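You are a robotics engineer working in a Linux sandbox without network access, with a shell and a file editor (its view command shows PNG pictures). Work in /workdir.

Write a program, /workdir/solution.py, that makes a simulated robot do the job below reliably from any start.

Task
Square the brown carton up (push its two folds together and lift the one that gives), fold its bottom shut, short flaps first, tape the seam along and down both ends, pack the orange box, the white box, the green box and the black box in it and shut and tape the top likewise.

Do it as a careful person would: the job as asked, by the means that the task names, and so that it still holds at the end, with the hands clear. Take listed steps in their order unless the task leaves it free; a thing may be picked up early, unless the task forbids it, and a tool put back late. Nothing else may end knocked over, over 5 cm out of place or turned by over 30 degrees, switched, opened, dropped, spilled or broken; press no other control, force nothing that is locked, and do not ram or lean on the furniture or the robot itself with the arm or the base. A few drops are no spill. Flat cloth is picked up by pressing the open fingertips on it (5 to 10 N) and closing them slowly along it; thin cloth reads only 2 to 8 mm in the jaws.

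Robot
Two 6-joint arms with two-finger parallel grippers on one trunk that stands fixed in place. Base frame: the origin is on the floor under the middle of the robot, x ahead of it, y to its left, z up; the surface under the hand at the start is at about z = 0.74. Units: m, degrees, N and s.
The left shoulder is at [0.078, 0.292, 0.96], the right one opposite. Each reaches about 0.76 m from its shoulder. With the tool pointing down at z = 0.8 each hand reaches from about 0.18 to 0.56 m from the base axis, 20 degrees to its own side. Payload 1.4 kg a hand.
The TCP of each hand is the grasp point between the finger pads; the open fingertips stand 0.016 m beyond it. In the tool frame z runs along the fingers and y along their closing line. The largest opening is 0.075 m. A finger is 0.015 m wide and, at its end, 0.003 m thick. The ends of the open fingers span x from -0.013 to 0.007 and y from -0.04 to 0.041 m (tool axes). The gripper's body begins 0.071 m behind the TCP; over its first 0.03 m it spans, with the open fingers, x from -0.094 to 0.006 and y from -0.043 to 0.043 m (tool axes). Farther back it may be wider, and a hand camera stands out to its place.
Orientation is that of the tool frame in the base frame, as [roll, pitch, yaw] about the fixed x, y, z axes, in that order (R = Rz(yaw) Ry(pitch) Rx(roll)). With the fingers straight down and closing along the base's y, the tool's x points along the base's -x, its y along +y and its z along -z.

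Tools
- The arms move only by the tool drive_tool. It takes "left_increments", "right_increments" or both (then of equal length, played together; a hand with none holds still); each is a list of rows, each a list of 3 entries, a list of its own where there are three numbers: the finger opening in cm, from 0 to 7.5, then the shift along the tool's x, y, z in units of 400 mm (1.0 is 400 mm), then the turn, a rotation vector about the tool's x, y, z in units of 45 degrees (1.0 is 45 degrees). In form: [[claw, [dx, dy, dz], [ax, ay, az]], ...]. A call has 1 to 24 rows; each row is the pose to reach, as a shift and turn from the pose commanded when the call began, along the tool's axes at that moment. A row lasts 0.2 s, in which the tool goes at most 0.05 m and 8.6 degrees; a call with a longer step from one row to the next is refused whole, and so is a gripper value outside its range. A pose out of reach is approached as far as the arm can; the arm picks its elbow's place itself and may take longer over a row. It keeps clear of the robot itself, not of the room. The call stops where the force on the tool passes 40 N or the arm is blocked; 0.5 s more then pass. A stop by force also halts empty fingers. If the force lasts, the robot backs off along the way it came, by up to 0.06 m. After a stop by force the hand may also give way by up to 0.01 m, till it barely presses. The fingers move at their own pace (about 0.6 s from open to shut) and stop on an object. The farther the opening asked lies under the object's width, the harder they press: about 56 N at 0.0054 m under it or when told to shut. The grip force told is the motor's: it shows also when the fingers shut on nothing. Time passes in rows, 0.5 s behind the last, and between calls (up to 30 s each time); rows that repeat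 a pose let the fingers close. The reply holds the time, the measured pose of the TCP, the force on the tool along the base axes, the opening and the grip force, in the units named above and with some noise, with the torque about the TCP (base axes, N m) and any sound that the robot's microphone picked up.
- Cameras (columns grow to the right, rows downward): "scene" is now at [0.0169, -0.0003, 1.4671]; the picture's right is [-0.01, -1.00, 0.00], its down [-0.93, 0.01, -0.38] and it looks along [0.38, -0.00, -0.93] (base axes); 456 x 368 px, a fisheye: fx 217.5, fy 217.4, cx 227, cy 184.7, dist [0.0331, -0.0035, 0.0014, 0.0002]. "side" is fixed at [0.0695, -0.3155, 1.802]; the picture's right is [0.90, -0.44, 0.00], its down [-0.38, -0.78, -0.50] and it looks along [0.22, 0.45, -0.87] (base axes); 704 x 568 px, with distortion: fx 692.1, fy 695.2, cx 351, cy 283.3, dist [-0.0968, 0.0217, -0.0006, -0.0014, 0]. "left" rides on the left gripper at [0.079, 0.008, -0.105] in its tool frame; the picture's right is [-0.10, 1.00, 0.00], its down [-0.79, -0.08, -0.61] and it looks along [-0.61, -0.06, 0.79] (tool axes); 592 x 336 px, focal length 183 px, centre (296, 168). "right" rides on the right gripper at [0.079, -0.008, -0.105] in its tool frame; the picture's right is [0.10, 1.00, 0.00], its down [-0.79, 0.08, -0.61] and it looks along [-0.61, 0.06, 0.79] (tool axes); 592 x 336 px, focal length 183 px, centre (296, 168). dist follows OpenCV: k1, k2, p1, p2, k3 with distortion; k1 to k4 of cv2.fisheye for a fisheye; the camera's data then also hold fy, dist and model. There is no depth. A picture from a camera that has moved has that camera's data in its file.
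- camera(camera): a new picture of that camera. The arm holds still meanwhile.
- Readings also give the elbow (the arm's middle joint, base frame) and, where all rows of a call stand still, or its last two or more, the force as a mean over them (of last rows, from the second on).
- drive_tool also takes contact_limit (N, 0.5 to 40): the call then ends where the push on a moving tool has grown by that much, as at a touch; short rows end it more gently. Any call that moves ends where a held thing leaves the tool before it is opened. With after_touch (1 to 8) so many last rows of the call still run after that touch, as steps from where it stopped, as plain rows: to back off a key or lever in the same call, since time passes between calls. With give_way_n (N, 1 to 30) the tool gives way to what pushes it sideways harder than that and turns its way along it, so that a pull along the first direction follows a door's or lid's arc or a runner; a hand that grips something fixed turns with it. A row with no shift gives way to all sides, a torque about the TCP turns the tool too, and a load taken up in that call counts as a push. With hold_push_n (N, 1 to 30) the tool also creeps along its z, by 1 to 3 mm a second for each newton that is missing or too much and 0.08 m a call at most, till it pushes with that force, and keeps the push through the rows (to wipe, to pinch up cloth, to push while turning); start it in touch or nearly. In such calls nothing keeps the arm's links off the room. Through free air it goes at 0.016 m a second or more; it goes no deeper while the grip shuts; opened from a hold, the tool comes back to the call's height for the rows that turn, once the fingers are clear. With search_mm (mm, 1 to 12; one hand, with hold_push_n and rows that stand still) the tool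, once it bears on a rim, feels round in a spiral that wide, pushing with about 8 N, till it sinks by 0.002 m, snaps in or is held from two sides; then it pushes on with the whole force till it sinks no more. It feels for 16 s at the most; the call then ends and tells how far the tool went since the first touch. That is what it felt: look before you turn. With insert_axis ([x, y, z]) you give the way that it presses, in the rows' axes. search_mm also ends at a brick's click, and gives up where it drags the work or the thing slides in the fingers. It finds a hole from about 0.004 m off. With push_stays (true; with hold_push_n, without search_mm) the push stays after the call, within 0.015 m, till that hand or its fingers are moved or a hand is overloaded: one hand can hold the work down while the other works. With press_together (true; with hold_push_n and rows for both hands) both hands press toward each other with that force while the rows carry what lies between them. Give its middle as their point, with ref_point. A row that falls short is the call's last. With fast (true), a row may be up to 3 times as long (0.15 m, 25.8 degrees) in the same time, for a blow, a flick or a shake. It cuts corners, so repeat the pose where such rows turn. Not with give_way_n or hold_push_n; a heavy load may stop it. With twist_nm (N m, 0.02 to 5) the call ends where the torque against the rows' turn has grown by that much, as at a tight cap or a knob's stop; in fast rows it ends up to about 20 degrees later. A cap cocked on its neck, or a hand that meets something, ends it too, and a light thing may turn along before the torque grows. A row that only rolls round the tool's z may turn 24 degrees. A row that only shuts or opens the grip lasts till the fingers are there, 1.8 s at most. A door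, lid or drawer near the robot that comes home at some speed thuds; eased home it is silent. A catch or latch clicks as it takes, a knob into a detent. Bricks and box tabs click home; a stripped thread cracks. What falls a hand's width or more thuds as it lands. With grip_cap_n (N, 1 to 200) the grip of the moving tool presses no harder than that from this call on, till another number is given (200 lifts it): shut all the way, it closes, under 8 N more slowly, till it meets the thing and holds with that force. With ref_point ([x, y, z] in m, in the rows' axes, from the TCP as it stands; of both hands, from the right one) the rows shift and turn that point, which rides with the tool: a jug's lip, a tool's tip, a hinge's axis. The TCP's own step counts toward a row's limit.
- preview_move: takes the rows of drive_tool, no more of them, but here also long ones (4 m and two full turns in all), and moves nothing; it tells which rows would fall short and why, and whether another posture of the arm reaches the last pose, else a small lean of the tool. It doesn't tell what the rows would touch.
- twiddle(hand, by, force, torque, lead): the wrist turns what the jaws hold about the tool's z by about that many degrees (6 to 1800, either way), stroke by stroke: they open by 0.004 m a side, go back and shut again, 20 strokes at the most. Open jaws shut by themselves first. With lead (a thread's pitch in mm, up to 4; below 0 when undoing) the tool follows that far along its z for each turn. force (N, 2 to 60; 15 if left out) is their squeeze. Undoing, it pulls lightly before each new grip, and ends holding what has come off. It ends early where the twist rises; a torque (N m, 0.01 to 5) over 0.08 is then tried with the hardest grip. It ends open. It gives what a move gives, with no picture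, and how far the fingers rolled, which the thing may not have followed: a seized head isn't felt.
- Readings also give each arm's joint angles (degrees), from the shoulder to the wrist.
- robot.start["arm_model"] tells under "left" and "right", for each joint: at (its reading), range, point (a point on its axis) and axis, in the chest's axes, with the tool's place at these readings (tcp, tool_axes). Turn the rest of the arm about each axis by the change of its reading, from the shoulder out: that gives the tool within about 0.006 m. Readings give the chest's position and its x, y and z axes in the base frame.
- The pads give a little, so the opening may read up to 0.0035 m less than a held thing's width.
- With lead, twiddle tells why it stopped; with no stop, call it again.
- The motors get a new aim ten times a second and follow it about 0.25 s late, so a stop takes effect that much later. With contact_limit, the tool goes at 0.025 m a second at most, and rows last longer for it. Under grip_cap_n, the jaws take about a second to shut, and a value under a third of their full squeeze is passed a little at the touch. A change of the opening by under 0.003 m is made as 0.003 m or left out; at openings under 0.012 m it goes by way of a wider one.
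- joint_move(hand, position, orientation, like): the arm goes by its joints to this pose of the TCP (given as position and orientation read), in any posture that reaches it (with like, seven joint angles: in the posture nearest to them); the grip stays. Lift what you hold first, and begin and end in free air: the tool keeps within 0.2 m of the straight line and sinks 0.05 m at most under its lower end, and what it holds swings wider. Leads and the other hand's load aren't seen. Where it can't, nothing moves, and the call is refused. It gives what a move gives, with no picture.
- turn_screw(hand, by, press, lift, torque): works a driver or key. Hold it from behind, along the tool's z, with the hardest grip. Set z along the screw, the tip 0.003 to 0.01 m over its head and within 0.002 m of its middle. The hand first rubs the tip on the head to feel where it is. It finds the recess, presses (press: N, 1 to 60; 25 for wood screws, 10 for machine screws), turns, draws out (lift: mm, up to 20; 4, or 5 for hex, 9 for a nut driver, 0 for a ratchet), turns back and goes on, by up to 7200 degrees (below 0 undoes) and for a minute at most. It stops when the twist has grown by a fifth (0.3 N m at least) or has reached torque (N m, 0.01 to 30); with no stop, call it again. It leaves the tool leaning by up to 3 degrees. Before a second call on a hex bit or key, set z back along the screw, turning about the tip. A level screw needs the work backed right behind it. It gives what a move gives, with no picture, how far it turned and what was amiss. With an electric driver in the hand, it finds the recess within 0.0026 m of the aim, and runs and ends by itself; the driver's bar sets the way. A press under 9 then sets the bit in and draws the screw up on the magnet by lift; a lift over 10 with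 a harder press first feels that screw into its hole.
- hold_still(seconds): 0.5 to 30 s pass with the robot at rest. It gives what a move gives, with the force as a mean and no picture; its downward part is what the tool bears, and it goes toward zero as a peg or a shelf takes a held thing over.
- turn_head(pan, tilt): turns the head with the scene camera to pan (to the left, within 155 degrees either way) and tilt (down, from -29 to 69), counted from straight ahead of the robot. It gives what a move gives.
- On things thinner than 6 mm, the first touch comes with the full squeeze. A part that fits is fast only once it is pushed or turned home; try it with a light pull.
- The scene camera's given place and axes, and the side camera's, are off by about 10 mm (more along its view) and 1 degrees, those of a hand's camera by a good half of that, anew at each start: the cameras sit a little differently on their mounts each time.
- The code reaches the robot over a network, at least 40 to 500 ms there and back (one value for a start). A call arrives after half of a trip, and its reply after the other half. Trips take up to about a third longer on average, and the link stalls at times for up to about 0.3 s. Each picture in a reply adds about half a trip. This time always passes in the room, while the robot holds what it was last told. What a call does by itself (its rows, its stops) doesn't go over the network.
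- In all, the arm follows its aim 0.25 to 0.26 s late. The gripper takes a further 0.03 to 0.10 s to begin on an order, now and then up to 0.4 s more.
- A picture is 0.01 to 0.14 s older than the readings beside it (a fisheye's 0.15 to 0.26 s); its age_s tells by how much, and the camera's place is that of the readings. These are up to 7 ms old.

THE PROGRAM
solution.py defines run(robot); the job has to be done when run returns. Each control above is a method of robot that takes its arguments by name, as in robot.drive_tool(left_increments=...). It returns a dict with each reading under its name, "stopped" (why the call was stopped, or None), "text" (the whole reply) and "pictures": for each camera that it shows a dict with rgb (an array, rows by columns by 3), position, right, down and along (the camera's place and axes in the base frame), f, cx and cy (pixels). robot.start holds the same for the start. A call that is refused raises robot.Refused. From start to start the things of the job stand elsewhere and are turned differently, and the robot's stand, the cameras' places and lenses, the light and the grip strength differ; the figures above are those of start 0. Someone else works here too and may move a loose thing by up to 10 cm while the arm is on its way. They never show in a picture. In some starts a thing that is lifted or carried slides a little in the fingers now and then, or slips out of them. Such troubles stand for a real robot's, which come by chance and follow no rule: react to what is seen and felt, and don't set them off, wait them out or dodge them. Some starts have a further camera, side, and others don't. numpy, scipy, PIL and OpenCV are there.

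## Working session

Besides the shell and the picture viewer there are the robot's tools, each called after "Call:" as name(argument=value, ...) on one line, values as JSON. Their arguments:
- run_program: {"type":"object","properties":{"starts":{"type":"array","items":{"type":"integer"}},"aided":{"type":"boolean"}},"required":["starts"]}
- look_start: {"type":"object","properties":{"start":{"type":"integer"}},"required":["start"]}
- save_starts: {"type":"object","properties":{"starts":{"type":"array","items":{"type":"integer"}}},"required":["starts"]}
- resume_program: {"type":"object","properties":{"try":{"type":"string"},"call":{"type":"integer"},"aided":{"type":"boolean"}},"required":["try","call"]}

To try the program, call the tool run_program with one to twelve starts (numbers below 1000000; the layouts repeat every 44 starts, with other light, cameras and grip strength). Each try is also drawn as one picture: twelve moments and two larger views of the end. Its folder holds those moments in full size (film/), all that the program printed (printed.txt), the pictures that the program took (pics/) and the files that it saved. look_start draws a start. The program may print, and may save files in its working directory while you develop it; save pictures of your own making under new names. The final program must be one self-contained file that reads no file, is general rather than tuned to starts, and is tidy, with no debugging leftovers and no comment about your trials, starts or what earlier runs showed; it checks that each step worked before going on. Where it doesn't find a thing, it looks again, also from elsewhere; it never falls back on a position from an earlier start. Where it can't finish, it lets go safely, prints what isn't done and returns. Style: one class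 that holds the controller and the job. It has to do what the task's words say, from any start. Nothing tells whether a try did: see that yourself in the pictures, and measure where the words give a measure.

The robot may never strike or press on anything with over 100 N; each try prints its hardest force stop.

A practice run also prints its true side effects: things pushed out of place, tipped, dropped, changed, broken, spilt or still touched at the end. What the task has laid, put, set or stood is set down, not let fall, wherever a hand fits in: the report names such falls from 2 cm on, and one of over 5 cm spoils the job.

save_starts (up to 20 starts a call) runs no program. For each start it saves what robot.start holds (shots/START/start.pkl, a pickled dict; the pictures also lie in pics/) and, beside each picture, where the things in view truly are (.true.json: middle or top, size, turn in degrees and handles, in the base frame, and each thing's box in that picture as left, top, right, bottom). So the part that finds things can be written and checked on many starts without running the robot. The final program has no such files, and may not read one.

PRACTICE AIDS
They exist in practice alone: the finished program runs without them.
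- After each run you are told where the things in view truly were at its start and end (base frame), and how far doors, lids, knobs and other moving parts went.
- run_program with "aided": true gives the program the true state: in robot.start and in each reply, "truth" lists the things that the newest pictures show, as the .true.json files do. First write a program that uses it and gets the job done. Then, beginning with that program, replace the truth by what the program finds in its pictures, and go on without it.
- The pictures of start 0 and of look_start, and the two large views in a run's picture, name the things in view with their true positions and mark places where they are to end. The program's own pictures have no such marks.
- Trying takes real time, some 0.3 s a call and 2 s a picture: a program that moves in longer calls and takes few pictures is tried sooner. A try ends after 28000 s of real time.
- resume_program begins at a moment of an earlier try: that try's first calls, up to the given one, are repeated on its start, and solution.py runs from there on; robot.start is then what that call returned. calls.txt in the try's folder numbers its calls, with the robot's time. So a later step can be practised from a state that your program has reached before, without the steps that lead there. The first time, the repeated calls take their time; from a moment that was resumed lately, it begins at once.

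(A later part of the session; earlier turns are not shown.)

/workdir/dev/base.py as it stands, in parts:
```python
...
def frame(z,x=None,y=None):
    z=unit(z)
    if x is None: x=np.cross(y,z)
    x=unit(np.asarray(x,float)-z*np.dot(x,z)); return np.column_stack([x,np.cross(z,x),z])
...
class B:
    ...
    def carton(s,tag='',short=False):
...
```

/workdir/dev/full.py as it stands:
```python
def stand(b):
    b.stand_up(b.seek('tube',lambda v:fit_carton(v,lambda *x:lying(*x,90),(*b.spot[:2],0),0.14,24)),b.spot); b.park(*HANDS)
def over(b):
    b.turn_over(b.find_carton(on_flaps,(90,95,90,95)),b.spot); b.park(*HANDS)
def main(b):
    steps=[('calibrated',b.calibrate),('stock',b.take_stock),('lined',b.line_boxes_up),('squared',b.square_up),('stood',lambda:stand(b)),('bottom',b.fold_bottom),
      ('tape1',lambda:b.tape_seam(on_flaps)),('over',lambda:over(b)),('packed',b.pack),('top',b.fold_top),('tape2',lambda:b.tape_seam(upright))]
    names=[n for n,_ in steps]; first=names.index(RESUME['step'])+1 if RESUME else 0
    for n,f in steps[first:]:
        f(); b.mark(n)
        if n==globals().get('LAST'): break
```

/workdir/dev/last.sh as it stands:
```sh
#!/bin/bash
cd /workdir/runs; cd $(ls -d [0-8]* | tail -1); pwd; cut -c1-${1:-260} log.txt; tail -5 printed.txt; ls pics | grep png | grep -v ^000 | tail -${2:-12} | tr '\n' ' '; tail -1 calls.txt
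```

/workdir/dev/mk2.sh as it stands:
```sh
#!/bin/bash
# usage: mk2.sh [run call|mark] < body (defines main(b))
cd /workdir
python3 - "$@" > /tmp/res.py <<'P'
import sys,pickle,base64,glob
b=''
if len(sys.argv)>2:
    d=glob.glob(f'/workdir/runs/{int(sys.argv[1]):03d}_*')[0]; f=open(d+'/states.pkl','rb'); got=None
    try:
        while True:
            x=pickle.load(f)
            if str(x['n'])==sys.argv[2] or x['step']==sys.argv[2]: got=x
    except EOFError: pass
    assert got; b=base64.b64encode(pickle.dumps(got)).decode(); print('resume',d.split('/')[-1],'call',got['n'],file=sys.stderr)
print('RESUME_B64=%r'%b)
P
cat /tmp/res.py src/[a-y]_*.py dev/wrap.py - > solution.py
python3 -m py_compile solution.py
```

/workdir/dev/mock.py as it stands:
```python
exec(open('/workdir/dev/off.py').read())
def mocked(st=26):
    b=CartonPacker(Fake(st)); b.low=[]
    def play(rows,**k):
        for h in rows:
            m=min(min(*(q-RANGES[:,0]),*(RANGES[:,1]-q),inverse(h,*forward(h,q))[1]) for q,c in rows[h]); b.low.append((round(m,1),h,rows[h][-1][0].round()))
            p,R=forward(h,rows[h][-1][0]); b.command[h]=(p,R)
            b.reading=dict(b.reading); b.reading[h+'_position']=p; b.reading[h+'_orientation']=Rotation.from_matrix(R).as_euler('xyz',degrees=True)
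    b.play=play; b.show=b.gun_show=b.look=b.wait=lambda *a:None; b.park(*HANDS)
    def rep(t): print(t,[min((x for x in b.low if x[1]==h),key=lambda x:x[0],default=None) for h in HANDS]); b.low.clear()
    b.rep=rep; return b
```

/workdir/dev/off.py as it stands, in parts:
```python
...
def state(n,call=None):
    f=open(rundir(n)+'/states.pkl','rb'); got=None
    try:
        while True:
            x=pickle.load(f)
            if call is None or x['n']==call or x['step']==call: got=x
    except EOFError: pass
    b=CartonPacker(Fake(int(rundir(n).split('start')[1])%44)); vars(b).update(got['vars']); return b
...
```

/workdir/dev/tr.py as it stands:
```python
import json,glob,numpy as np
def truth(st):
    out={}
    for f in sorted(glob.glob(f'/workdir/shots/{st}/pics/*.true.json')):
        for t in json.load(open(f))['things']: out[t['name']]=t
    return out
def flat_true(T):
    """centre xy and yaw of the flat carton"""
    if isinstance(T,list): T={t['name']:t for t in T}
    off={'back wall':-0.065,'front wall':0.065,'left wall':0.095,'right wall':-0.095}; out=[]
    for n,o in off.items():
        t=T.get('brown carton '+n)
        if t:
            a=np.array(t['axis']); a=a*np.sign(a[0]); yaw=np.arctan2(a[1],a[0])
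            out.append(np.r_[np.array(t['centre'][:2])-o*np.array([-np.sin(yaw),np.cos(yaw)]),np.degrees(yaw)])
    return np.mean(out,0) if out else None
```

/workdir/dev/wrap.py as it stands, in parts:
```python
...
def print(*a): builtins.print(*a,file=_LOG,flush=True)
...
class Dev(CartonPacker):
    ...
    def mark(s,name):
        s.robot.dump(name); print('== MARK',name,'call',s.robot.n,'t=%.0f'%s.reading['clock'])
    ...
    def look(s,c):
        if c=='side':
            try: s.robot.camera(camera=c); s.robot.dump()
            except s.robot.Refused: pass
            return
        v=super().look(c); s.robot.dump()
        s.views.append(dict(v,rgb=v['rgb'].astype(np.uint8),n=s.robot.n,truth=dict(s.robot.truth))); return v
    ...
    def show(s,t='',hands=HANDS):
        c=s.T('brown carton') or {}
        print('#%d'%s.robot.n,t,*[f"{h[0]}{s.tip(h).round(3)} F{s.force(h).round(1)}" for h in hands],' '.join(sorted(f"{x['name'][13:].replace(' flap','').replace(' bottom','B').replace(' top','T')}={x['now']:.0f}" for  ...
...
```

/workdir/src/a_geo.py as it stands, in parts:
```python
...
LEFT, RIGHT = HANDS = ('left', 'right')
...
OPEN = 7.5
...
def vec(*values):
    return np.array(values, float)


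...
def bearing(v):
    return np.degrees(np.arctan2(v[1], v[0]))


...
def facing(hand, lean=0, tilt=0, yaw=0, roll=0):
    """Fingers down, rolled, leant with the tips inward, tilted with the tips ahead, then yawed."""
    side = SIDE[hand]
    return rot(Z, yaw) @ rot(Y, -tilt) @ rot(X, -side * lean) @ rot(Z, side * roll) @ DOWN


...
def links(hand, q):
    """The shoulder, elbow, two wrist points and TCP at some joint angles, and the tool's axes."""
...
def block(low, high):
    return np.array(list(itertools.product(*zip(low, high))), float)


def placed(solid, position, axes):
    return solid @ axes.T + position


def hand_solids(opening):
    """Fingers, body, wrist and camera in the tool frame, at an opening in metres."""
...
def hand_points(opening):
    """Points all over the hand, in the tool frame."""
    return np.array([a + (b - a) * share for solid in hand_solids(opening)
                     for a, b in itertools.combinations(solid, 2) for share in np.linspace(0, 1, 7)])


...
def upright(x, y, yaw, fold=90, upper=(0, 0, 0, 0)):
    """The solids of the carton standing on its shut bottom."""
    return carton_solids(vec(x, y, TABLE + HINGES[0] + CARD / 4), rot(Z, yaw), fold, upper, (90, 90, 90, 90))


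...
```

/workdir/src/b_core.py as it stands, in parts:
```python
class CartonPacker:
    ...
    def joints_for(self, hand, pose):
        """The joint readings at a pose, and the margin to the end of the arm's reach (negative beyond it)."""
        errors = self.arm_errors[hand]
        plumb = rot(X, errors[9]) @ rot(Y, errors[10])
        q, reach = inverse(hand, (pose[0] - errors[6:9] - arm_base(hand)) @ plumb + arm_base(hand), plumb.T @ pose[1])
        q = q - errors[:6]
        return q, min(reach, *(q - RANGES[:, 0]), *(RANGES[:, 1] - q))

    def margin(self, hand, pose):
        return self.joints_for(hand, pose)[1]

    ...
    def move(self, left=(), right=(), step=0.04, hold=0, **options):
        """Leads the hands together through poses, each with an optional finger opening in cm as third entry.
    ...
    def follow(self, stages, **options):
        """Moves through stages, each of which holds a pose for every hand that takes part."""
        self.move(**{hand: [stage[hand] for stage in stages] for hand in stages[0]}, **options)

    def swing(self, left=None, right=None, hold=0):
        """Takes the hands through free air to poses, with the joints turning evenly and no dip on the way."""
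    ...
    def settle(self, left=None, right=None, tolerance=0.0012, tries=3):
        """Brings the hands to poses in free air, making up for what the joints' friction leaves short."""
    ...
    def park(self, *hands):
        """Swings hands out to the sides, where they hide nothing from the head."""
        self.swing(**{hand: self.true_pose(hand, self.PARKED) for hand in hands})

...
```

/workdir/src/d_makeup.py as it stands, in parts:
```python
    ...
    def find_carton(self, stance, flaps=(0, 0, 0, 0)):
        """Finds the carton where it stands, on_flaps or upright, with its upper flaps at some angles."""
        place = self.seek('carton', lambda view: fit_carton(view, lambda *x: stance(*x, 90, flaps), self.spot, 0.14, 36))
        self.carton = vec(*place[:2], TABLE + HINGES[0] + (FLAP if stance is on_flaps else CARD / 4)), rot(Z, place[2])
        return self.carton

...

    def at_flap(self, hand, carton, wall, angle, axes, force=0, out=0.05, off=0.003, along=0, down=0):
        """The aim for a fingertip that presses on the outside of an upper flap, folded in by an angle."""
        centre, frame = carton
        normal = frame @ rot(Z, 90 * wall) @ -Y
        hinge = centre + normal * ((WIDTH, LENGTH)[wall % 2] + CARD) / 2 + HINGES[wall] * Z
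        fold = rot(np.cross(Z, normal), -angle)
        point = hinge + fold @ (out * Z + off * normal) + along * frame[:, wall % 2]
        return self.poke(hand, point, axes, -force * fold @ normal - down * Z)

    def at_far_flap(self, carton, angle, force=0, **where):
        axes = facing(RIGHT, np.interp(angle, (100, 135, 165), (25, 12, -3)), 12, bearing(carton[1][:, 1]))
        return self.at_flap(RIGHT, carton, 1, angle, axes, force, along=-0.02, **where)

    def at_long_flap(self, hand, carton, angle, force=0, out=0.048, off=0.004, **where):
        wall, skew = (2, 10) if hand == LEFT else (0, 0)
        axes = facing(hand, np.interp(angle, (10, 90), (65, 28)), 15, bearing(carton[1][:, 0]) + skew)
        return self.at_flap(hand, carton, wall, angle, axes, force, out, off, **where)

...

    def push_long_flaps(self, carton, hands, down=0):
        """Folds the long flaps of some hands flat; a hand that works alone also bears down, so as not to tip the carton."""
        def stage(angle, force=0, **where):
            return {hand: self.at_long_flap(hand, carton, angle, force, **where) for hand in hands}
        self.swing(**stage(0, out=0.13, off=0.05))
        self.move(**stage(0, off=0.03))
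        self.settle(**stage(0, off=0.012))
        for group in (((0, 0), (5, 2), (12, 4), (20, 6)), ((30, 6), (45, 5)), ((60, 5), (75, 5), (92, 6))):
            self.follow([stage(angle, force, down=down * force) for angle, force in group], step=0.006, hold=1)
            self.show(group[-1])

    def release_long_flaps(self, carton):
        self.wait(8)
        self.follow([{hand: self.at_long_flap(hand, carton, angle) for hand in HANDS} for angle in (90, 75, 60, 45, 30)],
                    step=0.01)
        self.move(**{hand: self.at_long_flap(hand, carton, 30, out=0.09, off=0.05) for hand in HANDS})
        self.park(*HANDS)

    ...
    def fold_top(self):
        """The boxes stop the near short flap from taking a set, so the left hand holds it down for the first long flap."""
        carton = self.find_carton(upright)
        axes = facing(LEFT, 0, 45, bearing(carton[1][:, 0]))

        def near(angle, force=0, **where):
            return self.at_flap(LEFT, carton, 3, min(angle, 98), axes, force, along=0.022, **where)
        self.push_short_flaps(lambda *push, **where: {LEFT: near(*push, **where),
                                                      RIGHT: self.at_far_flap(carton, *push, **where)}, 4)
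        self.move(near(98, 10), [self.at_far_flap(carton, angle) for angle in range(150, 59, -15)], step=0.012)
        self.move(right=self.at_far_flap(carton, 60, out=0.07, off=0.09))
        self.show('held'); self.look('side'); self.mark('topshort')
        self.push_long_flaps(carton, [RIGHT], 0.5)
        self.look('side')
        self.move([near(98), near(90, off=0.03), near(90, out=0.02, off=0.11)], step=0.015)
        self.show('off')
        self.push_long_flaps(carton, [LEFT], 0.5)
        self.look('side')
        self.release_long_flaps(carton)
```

Call:
resume_program(try="059_start26", call=469, aided=true)

```text
start 26: the program ran to its end; ended at 971 s after 56 calls; force stops 1, the hardest at 41 N; side effects: ct carton is still touched; ct carton back top is still touched; ct carton front top is still touched; picture: runs/060_start26/film.png
truly, at the start (base frame, m): orange box middle [0.62, -0.148, 0.757], turned 109.0 degrees; brown carton inside top [0.333, 0.078, 0.808], turned -89.0 degrees; white box middle [0.574, 0.067, 0.757], turned -93.0 degrees; green box middle [0.615, 0.157, 0.757], turned -96.0 degrees; black box middle [0.54, 0.18, 0.757], turned -93.0 degrees; brown carton back bottom flap middle [0.295, -0.052, 0.75], turned to 0.0 degrees (shut 90.0, open 0.0); brown carton back wall middle [0.374, -0.051, 0.75], turned to 178.0 degrees (shut 90.0, open 0.0); brown carton front bottom flap middle [0.294, 0.078, 0.742], turned to 0.0 degrees (shut 90.0, open 0.0); brown carton left bottom flap middle [0.298, 0.108, 0.748], turned to 0.0 degrees (shut 90.0, open 0.0); red tape gun middle [0.409, 0.329, 0.769], turned 10.0 degrees; brown carton back top flap middle [0.453, -0.051, 0.75], turned to 0.0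 degrees (shut 90.0, open 0.0); brown carton left wall middle [0.373, 0.109, 0.748], turned to 2.0 degrees (shut 90.0, open 0.0); brown carton left top flap middle [0.447, 0.109, 0.748], turned to 0.0 degrees (shut 90.0, open 0.0); brown carton front top flap middle [0.452, 0.079, 0.742], turned to 0.0 degrees (shut 90.0, open 0.0); white guide roller middle [0.405, 0.485, 0.762], turned -90.0 degrees; roll hub middle [0.29, 0.505, 0.756], turned -90.0 degrees
truly, at the end (base frame, m): brown carton middle [0.403, -0.049, 0.787], turned 167.0 degrees; orange box middle [0.354, 0.02, 0.767], turned -102.0 degrees; black box middle [0.409, 0.004, 0.797], turned 77.0 degrees; brown carton back top flap middle [0.431, 0.074, 0.872], turned to 6.9 degrees (shut 90.0, open 0.0); brown carton front top flap middle [0.402, -0.05, 0.866], turned to 4.8 degrees (shut 90.0, open 0.0); brown carton right top flap middle [0.351, 0.028, 0.848], turned to 61.2 degrees (shut 90.0, open 0.0); brown carton back wall middle [0.432, 0.081, 0.793], turned to 89.8 degrees (shut 90.0, open 0.0); brown carton left top flap middle [0.48, 0.001, 0.827], turned to 98.4 degrees (shut 90.0, open 0.0); brown carton right wall middle [0.323, 0.037, 0.79], turned to 90.2 degrees (shut 90.0, open 0.0); brown carton front bottom flap middle [0.41, -0.015, 0.743], turned to 90.1 degrees (shut 90.0, open 0.0); brown carton back bottom flap middle [0.426, 0.051, 0.746], turned to 90.1 degrees (shut 90.0, open 0.0); brown carton left wall middle [0.512, -0.005, 0.79], turned to 90.2 degrees (shut 90.0, open 0.0); brown carton left bottom flap middle [0.48, 0.004, 0.752], turned to 95.7 degrees (shut 90.0, open 0.0); red tape gun middle [0.417, 0.329, 0.769], turned 11.0 degrees; carton leaflet middle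 [0.769, 0.07, 0.873], turned -90.0 degrees; blue case middle [0.55, -0.322, 0.761], turned -90.0 degrees
truly, parts that move: brown carton back bottom flap turns from 90 (shut) to 0 (open) degrees: 0 at the start, -21.6 to 91 on the way, 90.1 at the end; brown carton back wall turns from 90 (shut) to 0 (open) degrees: 178 at the start, 45 to 178 on the way, 89.8 at the end; brown carton front bottom flap turns from 90 (shut) to 0 (open) degrees: 0 at the start, -1.3 to 90.9 on the way, 90.1 at the end; brown carton left bottom flap turns from 90 (shut) to 0 (open) degrees: 0 at the start, 0 to 167.9 on the way, 95.7 at the end; brown carton back top flap turns from 90 (shut) to 0 (open) degrees: 0 at the start, -0.3 to 7.6 on the way, 6.9 at the end; brown carton left wall turns from 90 (shut) to 0 (open) degrees: 2 at the start, 2 to 135.1 on the way, 90.2 at the end; brown carton left top flap turns from 90 (shut) to 0 (open) degrees: 0 at the start, 0 to 166.8 on the way, 98.4 at the end; brown carton front top flap turns from 90 (shut) to 0 (open) degrees: 0 at the start, -0.4 to 8.5 on the way, 4.8 at the end
```

```bash
cd /workdir && dev/last.sh 700 14
```

```text
/workdir/runs/060_start26
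   carton [  0.3952  -0.003  -26.5996] 0.76 86 83
  pick black right [10.     0.     0.015  0.019] 0.046
True
   touched False [-0.0011 -0.0014 -0.0007]
   in carton ('orange', [-61.0, -11.0, 8.0], 2, 0) ('white', [-2.0, -14.0, 4.0], 0, 0) ('green', [-62.0, -12.0, 42.0], 1, 0) ('black', [-4.0, -13.0, 38.0], 0, 0) [ 0.397  -0.0035  0.787 ] -26.1 90.2
== MARK packed call 497 t=915
   carton [  0.3954  -0.0031 -26.6005] 0.73 85 83
#506 short l[0.363 0.037 0.826] F[ 0.2 -1.   4.8] r[ 0.46  -0.064  0.778] F[ 1.1  2.6 -0.8] frontB=90 leftB=96 leftT=166 right wall=90 rightB=90 rightT=102 [0.367, -0.063, 0.787] 154.0 90
#509 held l[0.362 0.039 0.823] F[ 1.9 -1.5 10.4] r[ 0.462 -0.06   0.939] F[ 0.3 -0.2 -1. ] backB=90 frontB=90 leftB=96 leftT=98 right wall=90 rightB=90 rightT=102 [0.367, -0.063, 0.787] 154.0 90
== MARK topshort call 510 t=943
#515 (20, 6) l[0.362 0.039 0.823] F[ 1.5 -1.7  9.8] r[ 0.366 -0.057  0.868] F[-0.7 -3.6 -1.2] backB=90 frontB=90 frontT=8 leftB=96 leftT=98 right wall=90 rightB=90 rightT=103 [0.373, -0.062, 0.787] 156.0 90
#516 (45, 5) l[0.363 0.038 0.824] F[ 2.7 -0.1 11.7] r[ 0.375 -0.049  0.854] F[-1.9 -8.1  2.5] backB=90 frontB=90 frontT=7 leftB=96 leftT=98 right wall=90 rightB=90 rightT=103 [0.4, -0.053, 0.787] 166.0 90
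#517 (92, 6) l[0.363 0.038 0.824] F[ 2.2 -1.2 10.6] r[ 0.373 -0.046  0.826] F[ -7.7 -14.9  28.7] backB=90 frontB=90 leftB=96 leftT=98 right wall=90 rightB=90 rightT=103 [0.403, -0.047, 0.787] 168.0 90
#519 off l[0.337 0.048 0.941] F[ 0.5  0.2 -2. ] r[ 0.373 -0.046  0.826] F[ -6.  -13.9  29.6] backB=90 frontB=90 leftB=96 leftT=98 right wall=90 rightB=90 rightT=61 [0.403, -0.047, 0.787] 168.0 90
#525 STOPPED stopped in row 2 (right hand): the force on the tool passed its limit at 41 N (the readings are from after the stop); the commanded pose is now the me
Traceback (most recent call last):
  File "solution.py", line 1476, in run
    try: main(b)
         ~~~~^^^
  File "solution.py", line 1486, in main
    b.fold_top(); b.mark('top'); b.tape_seam(upright); b.mark('tape2')
    ~~~~~~~~~~^^
  File "solution.py", line 987, in fold_top
    self.push_long_flaps(carton, [LEFT], 0.5)
    ~~~~~~~~~~~~~~~~~~~~^^^^^^^^^^^^^^^^^^^^^
  File "solution.py", line 953, in push_long_flaps
    self.settle(**stage(0, off=0.012))
    ~~~~~~~~~~~^^^^^^^^^^^^^^^^^^^^^^^
  File "solution.py", line 596, in settle
    self.play(rows)
    ~~~~~~~~~^^^^^^
  File "solution.py", line 1445, in play
    try: super().play(rows,**kw)
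         ~~~~~~~~~~~~^^^^^^^^^^^
  File "solution.py", line 583, in play
    raise Stopped(trouble)
<run_path>.Stopped: stopped in row 2 (right hand): the force on the tool passed its limit at 41 N (the readings are from after the stop); the commanded pose is now the measured one

526_scene.png 527_scene.png 529_right.png 552_right.png 554_scene.png 566_side.png 574_side.png 525 971.0 s drive_tool
```

```bash
cd /workdir && python3 - <<'E'
p='src/d_makeup.py'; s=open(p).read()
s=s.replace("off=0.003, along=0, down=0):","off=0.003, along=0, across=0):").replace("-force * fold @ normal - down * Z)","across * frame[:, 1] - force * fold @ normal)")
old=s[s.index("    def push_long_flaps("):s.index("    def release_long_flaps(")]
new='''    def push_long_flaps(self, carton, hands, steadying=lambda across: {}):
        """Folds the long flaps of some hands flat; steadying(across) aims a hand that takes up their sideways push."""
        def stage(angle, force=0, **where):
            return {hand: self.at_long_flap(hand, carton, angle, force, **where) for hand in hands}
        self.swing(**stage(0, out=0.13, off=0.05))
        self.move(**stage(0, off=0.03))
        self.settle(**stage(0, off=0.012))
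        for group in (((0, 0), (5, 2), (12, 4), (20, 6)), ((30, 6), (45, 5)), ((60, 5), (75, 5), (92, 6))):
            self.follow([stage(angle, force) | steadying(force * np.cos(np.radians(angle))) for angle, force in group],
                        step=0.006, hold=1)
            self.show(group[-1])

'''
s=s.replace(old,new)
old=s[s.index("        self.move(near(98, 10), ["):]
new='''        self.move(near(98, 18), [self.at_far_flap(carton, angle) for angle in range(150, 59, -15)], step=0.012)
        self.move(right=self.at_far_flap(carton, 60, out=0.07, off=0.09))
        self.show('held'); self.mark('topshort')
        self.push_long_flaps(carton, [RIGHT], lambda across: {LEFT: near(98, 18, across=-across)})
        self.look('side')
        self.move([near(98), near(90, off=0.03), near(90, out=0.02, off=0.11)], self.at_long_flap(RIGHT, carton, 91, 16),
                  step=0.012)
        self.show('off')
        self.push_long_flaps(carton, [LEFT], lambda across: {RIGHT: self.at_long_flap(RIGHT, carton, 91, 16, across=across)})
        self.look('side')
        self.release_long_flaps(carton)

'''
s=s.replace(old,new)
open(p,'w').write(s)
E
dev/mk2.sh 60 packed < dev/full.py
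```

```text
resume 060_start26 call 497
```

Call:
resume_program(try="060_start26", call=497, aided=true)

```text
start 26: the program ran to its end; ended at 952 s after 16 calls; force stops 0; side effects: ct carton right top is still touched; ct carton front top is still touched; picture: runs/061_start26/film.png
truly, at the start (base frame, m): orange box middle [0.62, -0.148, 0.757], turned 109.0 degrees; brown carton inside top [0.333, 0.078, 0.808], turned -89.0 degrees; white box middle [0.574, 0.067, 0.757], turned -93.0 degrees; green box middle [0.615, 0.157, 0.757], turned -96.0 degrees; black box middle [0.54, 0.18, 0.757], turned -93.0 degrees; brown carton back bottom flap middle [0.295, -0.052, 0.75], turned to 0.0 degrees (shut 90.0, open 0.0); brown carton back wall middle [0.374, -0.051, 0.75], turned to 178.0 degrees (shut 90.0, open 0.0); brown carton front bottom flap middle [0.294, 0.078, 0.742], turned to 0.0 degrees (shut 90.0, open 0.0); brown carton left bottom flap middle [0.298, 0.108, 0.748], turned to 0.0 degrees (shut 90.0, open 0.0); red tape gun middle [0.409, 0.329, 0.769], turned 10.0 degrees; brown carton back top flap middle [0.453, -0.051, 0.75], turned to 0.0 degrees (shut 90.0, open 0.0); brown carton left wall middle [0.373, 0.109, 0.748], turned to 2.0 degrees (shut 90.0, open 0.0); brown carton left top flap middle [0.447, 0.109, 0.748], turned to 0.0 degrees (shut 90.0, open 0.0); brown carton front top flap middle [0.452, 0.079, 0.742], turned to 0.0 degrees (shut 90.0, open 0.0); white guide roller middle [0.405, 0.485, 0.762], turned -90.0 degrees; roll hub middle [0.29, 0.505, 0.756], turned -90.0 degrees
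truly, at the end (base frame, m): brown carton middle [0.367, -0.063, 0.787], turned 154.0 degrees; orange box middle [0.335, 0.015, 0.764], turned -116.0 degrees; brown carton inside top [0.396, -0.003, 0.748], turned 154.0 degrees; white box middle [0.387, -0.014, 0.761], turned -116.0 degrees; green box middle [0.332, 0.015, 0.797], turned 64.0 degrees; black box middle [0.386, -0.012, 0.795], turned 64.0 degrees; brown carton right top flap middle [0.339, 0.025, 0.821], turned to 103.5 degrees (shut 90.0, open 0.0); brown carton front top flap middle [0.368, -0.06, 0.866], turned to 6.0 degrees (shut 90.0, open 0.0); brown carton right wall middle [0.31, 0.04, 0.787], turned to 90.2 degrees (shut 90.0, open 0.0); brown carton back top flap middle [0.426, 0.056, 0.866], turned to 0.7 degrees (shut 90.0, open 0.0); brown carton back wall middle [0.427, 0.056, 0.787], turned to 89.8 degrees (shut 90.0, open 0.0); brown carton right bottom flap middle [0.34, 0.025, 0.745], turned to 89.7 degrees (shut 90.0, open 0.0); brown carton back bottom flap middle [0.412, 0.027, 0.742], turned to 90.1 degrees (shut 90.0, open 0.0); brown carton left top flap middle [0.454, -0.031, 0.824], turned to 98.5 degrees (shut 90.0, open 0.0); brown carton front bottom flap middle [0.382, -0.033, 0.742], turned to 90.2 degrees (shut 90.0, open 0.0); brown carton left bottom flap middle [0.454, -0.031, 0.749], turned to 95.8 degrees (shut 90.0, open 0.0)
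truly, parts that move: brown carton back bottom flap turns from 90 (shut) to 0 (open) degrees: 0 at the start, 0 to 90.4 on the way, 90.1 at the end; brown carton back wall turns from 90 (shut) to 0 (open) degrees: 178 at the start, 89.8 to 178 on the way, 89.8 at the end; brown carton front bottom flap turns from 90 (shut) to 0 (open) degrees: 0 at the start, 0 to 90.5 on the way, 90.2 at the end; brown carton left bottom flap turns from 90 (shut) to 0 (open) degrees: 0 at the start, 0 to 95.8 on the way, 95.8 at the end; brown carton back top flap turns from 90 (shut) to 0 (open) degrees: 0 at the start, 0 to 0.8 on the way, 0.7 at the end; brown carton left wall turns from 90 (shut) to 0 (open) degrees: 2 at the start, 2 to 90.2 on the way, 90.2 at the end; brown carton left top flap turns from 90 (shut) to 0 (open) degrees: 0 at the start, 0 to 166.6 on the way, 98.5 at the end; brown carton front top flap turns from 90 (shut) to 0 (open) degrees: 0 at the start, -0.4 to 6 on the way, 6 at the end
```

```bash
cd /workdir && dev/last.sh 700 14
```

```text
/workdir/runs/061_start26
   carton [  0.3955  -0.0031 -26.595 ] 0.73 86 83
#505 short l[0.362 0.037 0.826] F[-0.1 -0.4  6. ] r[ 0.46  -0.063  0.779] F[-0.5  2.2 -0.7] backB=90 frontB=90 leftB=96 leftT=165 right wall=90 rightB=90 rightT=102 [0.367, -0.063, 0.787] 154.0 90
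#508 held l[0.358 0.041 0.817] F[ 3.7 -2.5 16.8] r[ 0.461 -0.057  0.939] F[-0.1 -0.1 -0.3] backB=90 frontB=90 leftB=96 leftT=98 right wall=90 rightB=90 rightT=103 [0.367, -0.063, 0.787] 154.0 90
== MARK topshort call 508 t=942
#513 left hand out of reach, approached as far as the arm can row 5 (row 5: the arm would meet the robot's body; short by 0.003 m and 1.0 degrees)
Traceback (most recent call last):
  File "solution.py", line 1478, in run
    try: main(b)
         ~~~~^^^
  File "solution.py", line 1491, in main
    f(); b.mark(n)
    ~^^
  File "solution.py", line 984, in fold_top
    self.push_long_flaps(carton, [RIGHT], lambda across: {LEFT: near(98, 18, across=-across)})
    ~~~~~~~~~~~~~~~~~~~~^^^^^^^^^^^^^^^^^^^^^^^^^^^^^^^^^^^^^^^^^^^^^^^^^^^^^^^^^^^^^^^^^^^^^^
  File "solution.py", line 955, in push_long_flaps
    self.follow([stage(angle, force) | steadying(force * np.cos(np.radians(angle))) for angle, force in group],
    ~~~~~~~~~~~^^^^^^^^^^^^^^^^^^^^^^^^^^^^^^^^^^^^^^^^^^^^^^^^^^^^^^^^^^^^^^^^^^^^^^^^^^^^^^^^^^^^^^^^^^^^^^^^
  File "solution.py", line 534, in follow
    self.move(**{hand: [stage[hand] for stage in stages] for hand in stages[0]}, **options)
    ~~~~~~~~~^^^^^^^^^^^^^^^^^^^^^^^^^^^^^^^^^^^^^^^^^^^^^^^^^^^^^^^^^^^^^^^^^^^^^^^^^^^^^^
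  File "solution.py", line 530, in move
    self.play({hand: rows[hand] + rows[hand][-1:] * hold for hand in rows}, **options)
    ~~~~~~~~~^^^^^^^^^^^^^^^^^^^^^^^^^^^^^^^^^^^^^^^^^^^^^^^^^^^^^^^^^^^^^^^^^^^^^^^^^
  File "solution.py", line 1447, in play
    try: super().play(rows,**kw)
         ~~~~~~~~~~~~^^^^^^^^^^^
  File "solution.py", line 583, in play
    raise Stopped(trouble)
<run_path>.Stopped: left hand out of reach, approached as far as the arm can

557_scene.png 513 952.1 s drive_tool
```

```bash
cd /workdir && cat dev/lib2.py; cat > /tmp/a.py <<'E'
exec(open('/workdir/dev/off.py').read())
b=state(61,512); c=b.carton
axes=facing(LEFT,0,45,bearing(c[1][:,0]))
for f,ac in ((0,0),(18,0),(18,-4),(18,-6)):
    p=b.at_flap(LEFT,c,3,98,axes,f,along=0.022,across=ac); q=b.joints_for(LEFT,p)[0]; L,R=links(LEFT,q); print(q.round(),np.array(L).round(3).tolist(), placed(vec(0.079,0,-0.105),L[-1],R).round(3))
for a,f in ((0,0),(12,4),(20,6)):
    p=b.at_long_flap(RIGHT,c,a,f); q=b.joints_for(RIGHT,p)[0]; L,R=links(RIGHT,q); print(q.round(),np.array(L).round(3).tolist(), placed(vec(0.079,0,-0.105),L[-1],R).round(3))
E
python3 /tmp/a.py; grep '"n": 513' runs/061_start26/calls.jsonl | cut -c1-900
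```

```text
def probe(b,h,pose):
    p,R=forward(h,b.joint_aim(h,pose)); o,A=b.command[h]
    r=b.robot.preview_move(**{h+'_increments':[[float(b.claw[h]),list((p-o)@A/0.4),list(turn_between(A,R)/45)]]})
    return r['text']
[ 46.  13. 135. -11. 104.  17.] [[0.074, 0.286, 0.96], [0.116, 0.242, 1.217], [0.242, 0.112, 1.041], [0.277, 0.076, 0.987], [0.353, 0.038, 0.837]] [0.235 0.091 0.857]
[ 46.  15. 136.   4. 102.  17.] [[0.074, 0.286, 0.96], [0.122, 0.236, 1.215], [0.24, 0.114, 1.028], [0.261, 0.091, 0.961], [0.298, 0.084, 0.793]] [0.19  0.132 0.85 ]
[ 47.  15. 136.   2.  98.  18.] [[0.074, 0.285, 0.96], [0.121, 0.235, 1.215], [0.239, 0.112, 1.029], [0.261, 0.088, 0.962], [0.294, 0.069, 0.794]] [0.188 0.123 0.851]
[ 47.  15. 136.   2.  97.  19.] [[0.074, 0.285, 0.96], [0.121, 0.235, 1.215], [0.238, 0.111, 1.029], [0.261, 0.086, 0.963], [0.291, 0.061, 0.795]] [0.187 0.118 0.852]
[ 19.   8. 154. -44.  58.  57.] [[0.079, -0.294, 0.96], [0.115, -0.281, 1.221], [0.24, -0.238, 1.006], [0.302, -0.217, 0.972], [0.353, -0.072, 0.895]] [ 0.231 -0.115  0.914]
[ 21.   9. 152. -44.  60.  58.] [[0.079, -0.293, 0.96], [0.118, -0.278, 1.221], [0.246, -0.229, 1.009], [0.308, -0.205, 0.976], [0.36, -0.06, 0.898]] [ 0.237 -0.102  0.917]
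[ 23.   8. 149. -37.  64.  58.] [[0.078, -0.292, 0.96], [0.111, -0.278, 1.222], [0.252, -0.217, 1.021], [0.311, -0.192, 0.984], [0.364, -0.053, 0.898]] [ 0.241 -0.091  0.922]
{"n": 513, "name": "drive_tool", "r": {"stopped": null, "clock": 952.1, "left_position": [0.3466, 0.0375, 0.8298], "left_orientation": [-177.4, 42.9, 157.2], "left_contact_force": [4.5, -2.7, 17.7], "left_wrist_torque": [-0.08, -0.18, 0.03], "left_grip_width": 0.0, "left_gripper_force": 36.6, "left_joint angles": [46.2, 14.0, 0.0, 135.0, -10.3, 103.2, 17.4], "left_elbow": [0.118, 0.2389, 1.216], "left hand out of reach, approached as far as the arm can": "row 5 (row 5: the arm would meet the robot's body; short by 0.003 m and 1.0 degrees)", "right_position": [0.3542, -0.0663, 0.8931], "right_orientation": [114.5, 15.5, 152.1], "right_contact_force": [-3.3, -3.9, 0.7], "right_wrist_torque": [-0.01, 0.05, 0.05], "right_grip_width": 0.0, "right_gripper_force": 40.1, "right_joint angles": [19.9, 9.2, 0.0, 152.8, -43.9, 58.1, 57.3], "right_elbow": [0.118, -0.279, 1.2209], "left joints allow a
```

```bash
cd /workdir && cat >> dev/mock.py <<'E'
from scipy.spatial import ConvexHull
def sdist(P,S):
    e=ConvexHull(S).equations; return (P@e[:,:3].T+e[:,3]).max(1).min()
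def hgap(pl,pr,ol=0,orr=0):
    a=min(sdist(placed(hand_points(ol),*pl[:2]),placed(s,*pr[:2])) for s in hand_solids(orr))
    return round(1000*min(a,min(sdist(placed(hand_points(orr),*pr[:2]),placed(s,*pl[:2])) for s in hand_solids(ol))))
def sgap(p,solids,o=0): return round(1000*min(sdist(placed(hand_points(o),*p[:2]),s) for s in solids))
def plate(p): return sgap(p,[block((0,-0.4,0.86),(0.16,0.4,0.9))])
E
cat > /tmp/a.py <<'E'
exec(open('/workdir/dev/mock.py').read())
b=state(61,512); c=b.carton; psi=bearing(c[1][:,0])
def R(a,f,lean,al): return b.at_flap(RIGHT,c,0,a,facing(RIGHT,np.interp(a,(10,90),(65,lean)),15,psi),f,0.048,0.004,along=al)
for tilt,yaw in ((45,0),(35,0),(28,0),(20,0),(35,-15),(28,-10)):
    ax=facing(LEFT,0,tilt,psi+yaw); L=lambda f,ac=0:b.at_flap(LEFT,c,3,98,ax,f,along=0.022,across=ac)
    fl=min(sgap(L(0),[upright(*c[0][:2],psi,90,(a,98,0,98))[1]]) for a in range(0,91,10))
    print(tilt,yaw,'plate',plate(L(18,-6)),'Rflap',fl,'Lflap',sgap(L(0),[upright(*c[0][:2],psi)[7]]),[(lean,al,hgap(L(0),R(92,0,lean,al)),hgap(L(18),R(92,6,lean,al)),round(b.margin(RIGHT,R(92,6,lean,al)))) for lean,al in ((28,0),(40,0),(40,0.012))])
E
python3 /tmp/a.py
```

```text
45 0 plate -3 Rflap 5 Lflap 3 [(28, 0, 1, 29, 55), (40, 0, 12, 40, 43), (40, 0.012, 18, 43, 45)]
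35 0 plate 8 Rflap 7 Lflap 3 [(28, 0, -7, 21, 55), (40, 0, 7, 20, 43), (40, 0.012, 10, 31, 45)]
28 0 plate 23 Rflap 5 Lflap 3 [(28, 0, -11, 3, 55), (40, 0, 3, 16, 43), (40, 0.012, 5, 16, 45)]
20 0 plate 42 Rflap 9 Lflap 3 [(28, 0, -12, 0, 55), (40, 0, 3, 14, 43), (40, 0.012, 3, 14, 45)]
35 -15 plate 26 Rflap 13 Lflap -1 [(28, 0, -5, 26, 55), (40, 0, 7, 29, 43), (40, 0.012, 10, 40, 45)]
28 -10 plate 33 Rflap 10 Lflap 2 [(28, 0, -10, 9, 55), (40, 0, 3, 12, 43), (40, 0.012, 4, 23, 45)]
```

```bash
cd /workdir && python3 - <<'E'
p='src/d_makeup.py'; s=open(p).read()
s=s.replace("np.interp(angle, (10, 90), (65, 28))","np.interp(angle, (10, 90), (65, 42))").replace("return self.at_flap(hand, carton, wall, angle, axes, force, out, off, **where)","return self.at_flap(hand, carton, wall, angle, axes, force, out, off, 0.008, **where)")
s=s.replace('''        axes = facing(LEFT, 0, 45, bearing(carton[1][:, 0]))

        def near(angle, force=0, **where):
''','''
        def near(angle, force=0, **where):
            axes = facing(LEFT, 0, np.interp(angle, (30, 90), (45, 32)), bearing(carton[1][:, 0]) - 12)
''')
open(p,'w').write(s)
E
dev/mk2.sh 60 packed < dev/full.py
```

```text
resume 060_start26 call 497
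```

Call:
resume_program(try="060_start26", call=497, aided=true)

```text
start 26: the program ran to its end; ended at 1163 s after 128 calls; force stops 0; side effects: none; picture: runs/062_start26/film.png
truly, at the start (base frame, m): orange box middle [0.62, -0.148, 0.757], turned 109.0 degrees; brown carton inside top [0.333, 0.078, 0.808], turned -89.0 degrees; white box middle [0.574, 0.067, 0.757], turned -93.0 degrees; green box middle [0.615, 0.157, 0.757], turned -96.0 degrees; black box middle [0.54, 0.18, 0.757], turned -93.0 degrees; brown carton back bottom flap middle [0.295, -0.052, 0.75], turned to 0.0 degrees (shut 90.0, open 0.0); brown carton back wall middle [0.374, -0.051, 0.75], turned to 178.0 degrees (shut 90.0, open 0.0); brown carton front bottom flap middle [0.294, 0.078, 0.742], turned to 0.0 degrees (shut 90.0, open 0.0); brown carton left bottom flap middle [0.298, 0.108, 0.748], turned to 0.0 degrees (shut 90.0, open 0.0); red tape gun middle [0.409, 0.329, 0.769], turned 10.0 degrees; brown carton back top flap middle [0.453, -0.051, 0.75], turned to 0.0 degrees (shut 90.0, open 0.0); brown carton left wall middle [0.373, 0.109, 0.748], turned to 2.0 degrees (shut 90.0, open 0.0); brown carton left top flap middle [0.447, 0.109, 0.748], turned to 0.0 degrees (shut 90.0, open 0.0); brown carton front top flap middle [0.452, 0.079, 0.742], turned to 0.0 degrees (shut 90.0, open 0.0); white guide roller middle [0.405, 0.485, 0.762], turned -90.0 degrees; roll hub middle [0.29, 0.505, 0.756], turned -90.0 degrees
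truly, at the end (base frame, m): brown carton middle [0.368, -0.063, 0.787], turned 154.0 degrees; black box middle [0.387, -0.012, 0.794], turned 64.0 degrees; roll hub middle [0.29, 0.505, 0.756], turned -90.0 degrees; clamp disc middle [0.3, 0.645, 0.747], turned -90.0 degrees; white guide roller middle [0.405, 0.485, 0.762], turned -90.0 degrees; guard film roll middle [0.29, 0.785, 0.755], turned -90.0 degrees; black guide roller middle [0.47, 0.485, 0.762], turned -90.0 degrees; red tape gun middle [0.415, 0.33, 0.769], turned 12.0 degrees
truly, parts that move: brown carton back bottom flap turns from 90 (shut) to 0 (open) degrees: 0 at the start, 0 to 90.4 on the way, 90 at the end; brown carton back wall turns from 90 (shut) to 0 (open) degrees: 178 at the start, 89.7 to 178 on the way, 89.7 at the end; brown carton front bottom flap turns from 90 (shut) to 0 (open) degrees: 0 at the start, 0 to 90.5 on the way, 90.1 at the end; brown carton left bottom flap turns from 90 (shut) to 0 (open) degrees: 0 at the start, 0 to 95.8 on the way, 95.7 at the end; brown carton back top flap turns from 90 (shut) to 0 (open) degrees: 0 at the start, 0 to 90.4 on the way, 90.3 at the end; brown carton left wall turns from 90 (shut) to 0 (open) degrees: 2 at the start, 2 to 90.3 on the way, 90.3 at the end; brown carton left top flap turns from 90 (shut) to 0 (open) degrees: 0 at the start, 0 to 166.2 on the way, 98.3 at the end; brown carton front top flap turns from 90 (shut) to 0 (open) degrees: 0 at the start, -0.4 to 91 on the way, 90.3 at the end
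```

```bash
cd /workdir && dev/last.sh 700 14 | grep -v '^    \|^  File'
```

```text
/workdir/runs/062_start26
   carton [  0.3955  -0.0031 -26.5906] 0.73 86 83
#506 short l[0.356 0.042 0.825] F[-4.8  3.9 13.7] r[ 0.461 -0.063  0.779] F[ 0.4  2.4 -1.2] backB=90 frontB=90 leftB=96 leftT=165 right wall=90 rightB=90 rightT=102 [0.367, -0.063, 0.787] 154.0 90
#509 held l[0.35  0.047 0.816] F[ 0.8 -0.1 23.9] r[ 0.463 -0.056  0.939] F[ 1.1 -0.5 -0.4] backB=90 frontB=90 leftB=96 leftT=98 right wall=90 rightB=90 rightT=103 [0.367, -0.063, 0.787] 154.0 90
== MARK topshort call 509 t=943
#514 (20, 6) l[0.348 0.044 0.817] F[ 3.1  5.6 22.8] r[ 0.377 -0.054  0.881] F[-3.2 -6.6 -0.2] backB=90 frontB=90 frontT=19 leftB=96 leftT=98 right wall=90 rightB=90 rightT=104 [0.367, -0.063, 0.787] 154.0 90
#515 (45, 5) l[0.348 0.044 0.816] F[ 2.6  3.5 24.6] r[ 0.385 -0.039  0.871] F[-4.1 -4.8  4.3] backB=90 frontB=90 frontT=43 leftB=96 leftT=98 right wall=90 rightB=90 rightT=104 [0.367, -0.063, 0.787] 154.0 90
#516 (92, 6) l[0.35  0.047 0.816] F[ 0.2 -0.6 23.8] r[ 0.392 -0.025  0.835] F[-1.4 -2.8  8.8] backB=90 frontB=90 frontT=91 leftB=96 leftT=98 right wall=90 rightB=90 rightT=104 [0.367, -0.063, 0.787] 154.0 90
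#518 off l[0.338 0.048 0.939] F[ 1.3  0.2 -1.8] r[ 0.387 -0.028  0.829] F[-2.2 -3.4 21.4] backB=90 frontT=90 leftB=96 leftT=98 right wall=90 rightB=90 rightT=90 [0.367, -0.063, 0.787] 154.0 90
#523 (20, 6) l[0.424 0.041 0.881] F[5.3 5.7 0.8] r[ 0.39  -0.026  0.831] F[ -5.7 -10.   21.9] backB=90 backT=19 frontT=90 leftB=96 leftT=98 right wall=90 rightB=90 rightT=90 [0.367, -0.063, 0.787] 154.0 90
#524 (45, 5) l[0.415 0.026 0.871] F[3.4 5.1 2.4] r[ 0.389 -0.026  0.83 ] F[-2.  -9.1 22.8] backB=90 backT=44 frontT=90 leftB=96 leftT=98 right wall=90 rightB=90 rightT=90 [0.367, -0.063, 0.787] 154.0 90
#525 (92, 6) l[0.409 0.013 0.835] F[0.2 3.5 9.9] r[ 0.388 -0.028  0.83 ] F[-0.5 -2.6 20.8] backB=90 backT=90 frontT=90 leftB=96 leftT=98 right wall=90 rightB=90 rightT=90 [0.367, -0.063, 0.787] 154.0 90
== MARK top call 530 t=995
   gun [0.4215 0.3305 8.    ] 0.68 [0.417, 0.329, 0.769]
   gun [ 0.4194  0.3329 12.1134] [[63 62]] {'name': 'red tape gun', 'centre': [0.417, 0.329, 0.769], 'size': [0.307, 0.125, 0.058], 'yaw': 11.0, 'tilt': 0, 'foot_top_z': [0.74, 0.798], 'handles': [[0.328, 0.295, 0.769]]}
gun width 0.0217
== MARK gun call 540 t=1010
gun width 0.0217
   gun left [0.4231 0.0206 1.094 ] true-model (gun axes, mm) [ 0.   0.  -0.6] handle [-93.  -16.9  -1.2]
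== MARK handed call 552 t=1031
   carton [  0.3962  -0.0031 -26.5558] 0.82 96 94
#559 hold l[ 0.435 -0.042  0.835] F[ 1.  -2.8 14. ] r[ 0.426 -0.357  1.286] F[ 0.  -0.7 -4. ] backB=90 backT=87 frontT=90 leftB=96 leftT=98 right wall=90 rightB=90 rightT=90 [0.368, -0.063, 0.787] 154.0 90
   carton [  0.3971  -0.0025 -25.9985] 0.65 77 73
== MARK held call 560 t=1047
   gun right [ 0.225  -0.034   1.0689] true-model (gun axes, mm) [ 0.2  1.3 -1.7] handle [-93.2 -15.7  -1.8]
#582 brace l[0.425 0.036 0.834] F[ 1.2  0.1 12.9] r[0.394 0.019 1.079] F[-1.8  1.1  3.3] backB=90 backT=90 frontT=90 leftB=96 leftT=98 right wall=90 rightB=90 rightT=90 [0.368, -0.063, 0.787] 154.0 90
#597 heard rip, snap, rip
== MARK down call 597 t=1108
-107,2,2/-3,-2,-4 -103,2,3/-5,0,-4* -102,8,17/-4,0,-7* -102,4,29/-5,2,-6 -102,2,36/-5,1,-7* -102,2,47/-5,1,-5 -96,6,56/-2,1,-5 -93,4,61/-2,1,-4 -87,-4,58/-1,-1,1* -85,-4,57/-1,-2,2 -77,-3,57/-2,-2,2 -64,-2,57/-3,-1,1* -50,-1,57/-2,-1,2* -41,-1,57/-1,-1,3* -21,0,57/-2,-2,5* 9,0,58/-3,-2,0* 33,2,58/-3,-1,2* 55,2,57/-3,-1,3* 83,3,58/-4,-1,2* 88,2,58/-4,-2,0* 93,1,58/-4,-1,0 112,0,48/-1,-1,-4 115,1,34/-2,-2,-4 109,-1,33/6,2,-4 106,-3,33/6,2,-4* 104,-1,23/4,0,-3* 104,-2,12/4,0,-3 104,-1,-1/3,-1,-3*
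#599 heard snap
#602  l[0.169 0.532 0.997] F[0.5 1.3 1.2] r[ 0.426 -0.357  1.289] F[ 1.2 -0.5 -2.4]  [0.368, -0.063, 0.787] 154.0 90
== MARK taped call 602 t=1119
gun width 0.0217
   gun right [0.4239 0.0226 1.0948] true-model (gun axes, mm) [ 0.5  1.9 -0.8] handle [-93.1 -15.8  -0.8]
== MARK back call 625 t=1163
== MARK tape2 call 625 t=1163
557_scene.png 576_side.png 586_side.png 591_scene.png 593_left.png 614_scene.png 620_scene.png 663_scene.png 625 1162.7 s drive_tool
```

View /workdir/runs/062_start26/film.png

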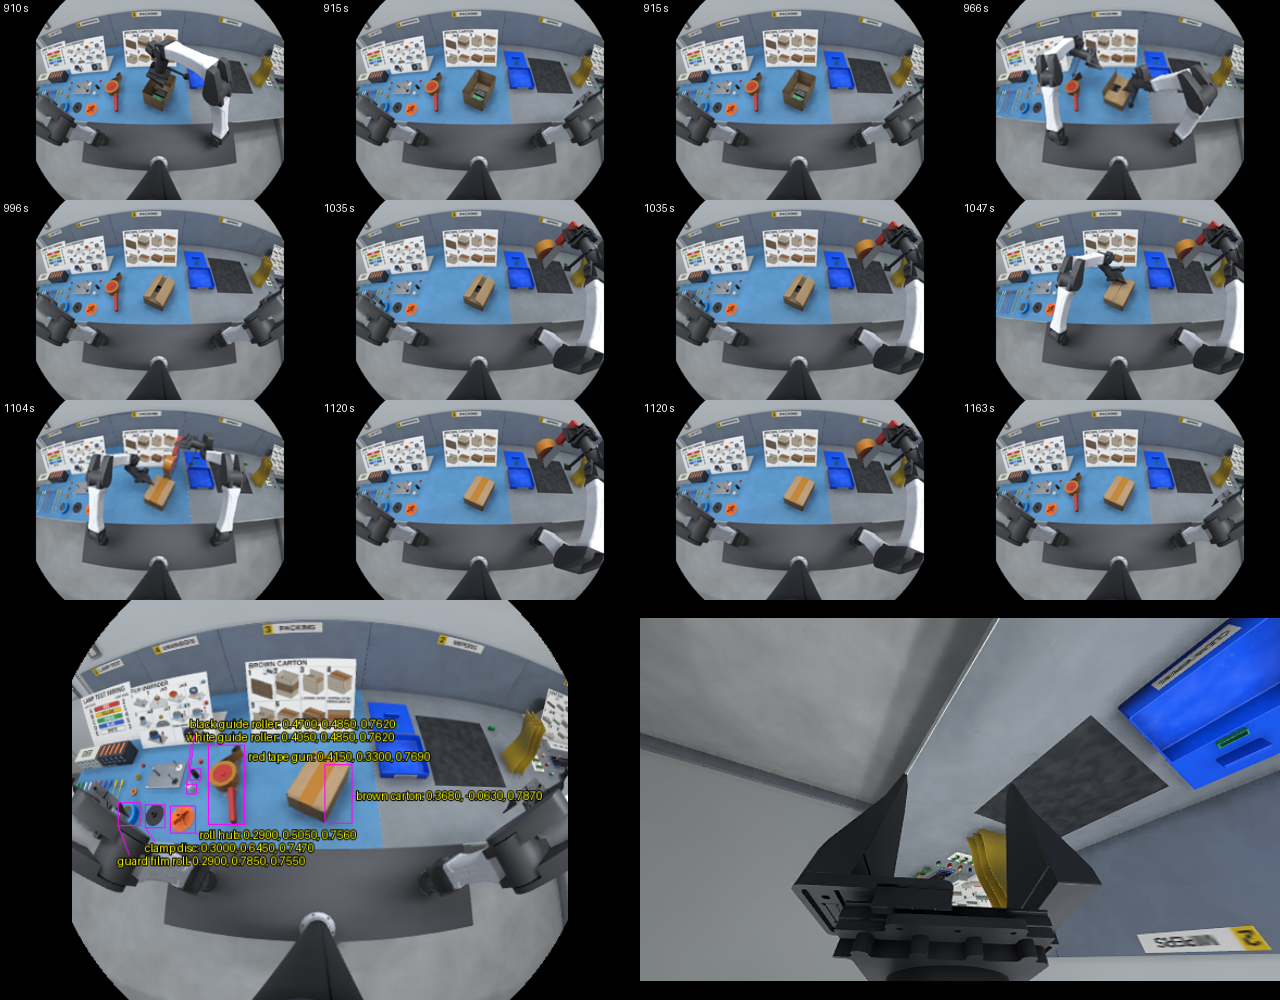

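```bash
cd /workdir
cat > /tmp/b.py <<'E'
def main(b):
    c,F=b.find_carton(upright,(90,95,90,95)); psi=bearing(F[:,0])
    for h,x,yaw,tilt in ((RIGHT,0.14,psi+155,0),(LEFT,-0.13,psi,0)):
        ax=facing(h,0,tilt,yaw); p=(c+F@(x,0,0.085),ax)
        print(b.joints_for(h,p))
        b.swing(**{h:(p[0]+0.08*Z,ax,OPEN)}); b.move(**{h:p},hold=2); b.look(h); b.move(**{h:(p[0]+0.08*Z,ax)}); b.park(h)
E
dev/mk2.sh 62 tape2 < /tmp/b.py
```

```text
resume 062_start26 call 625
```

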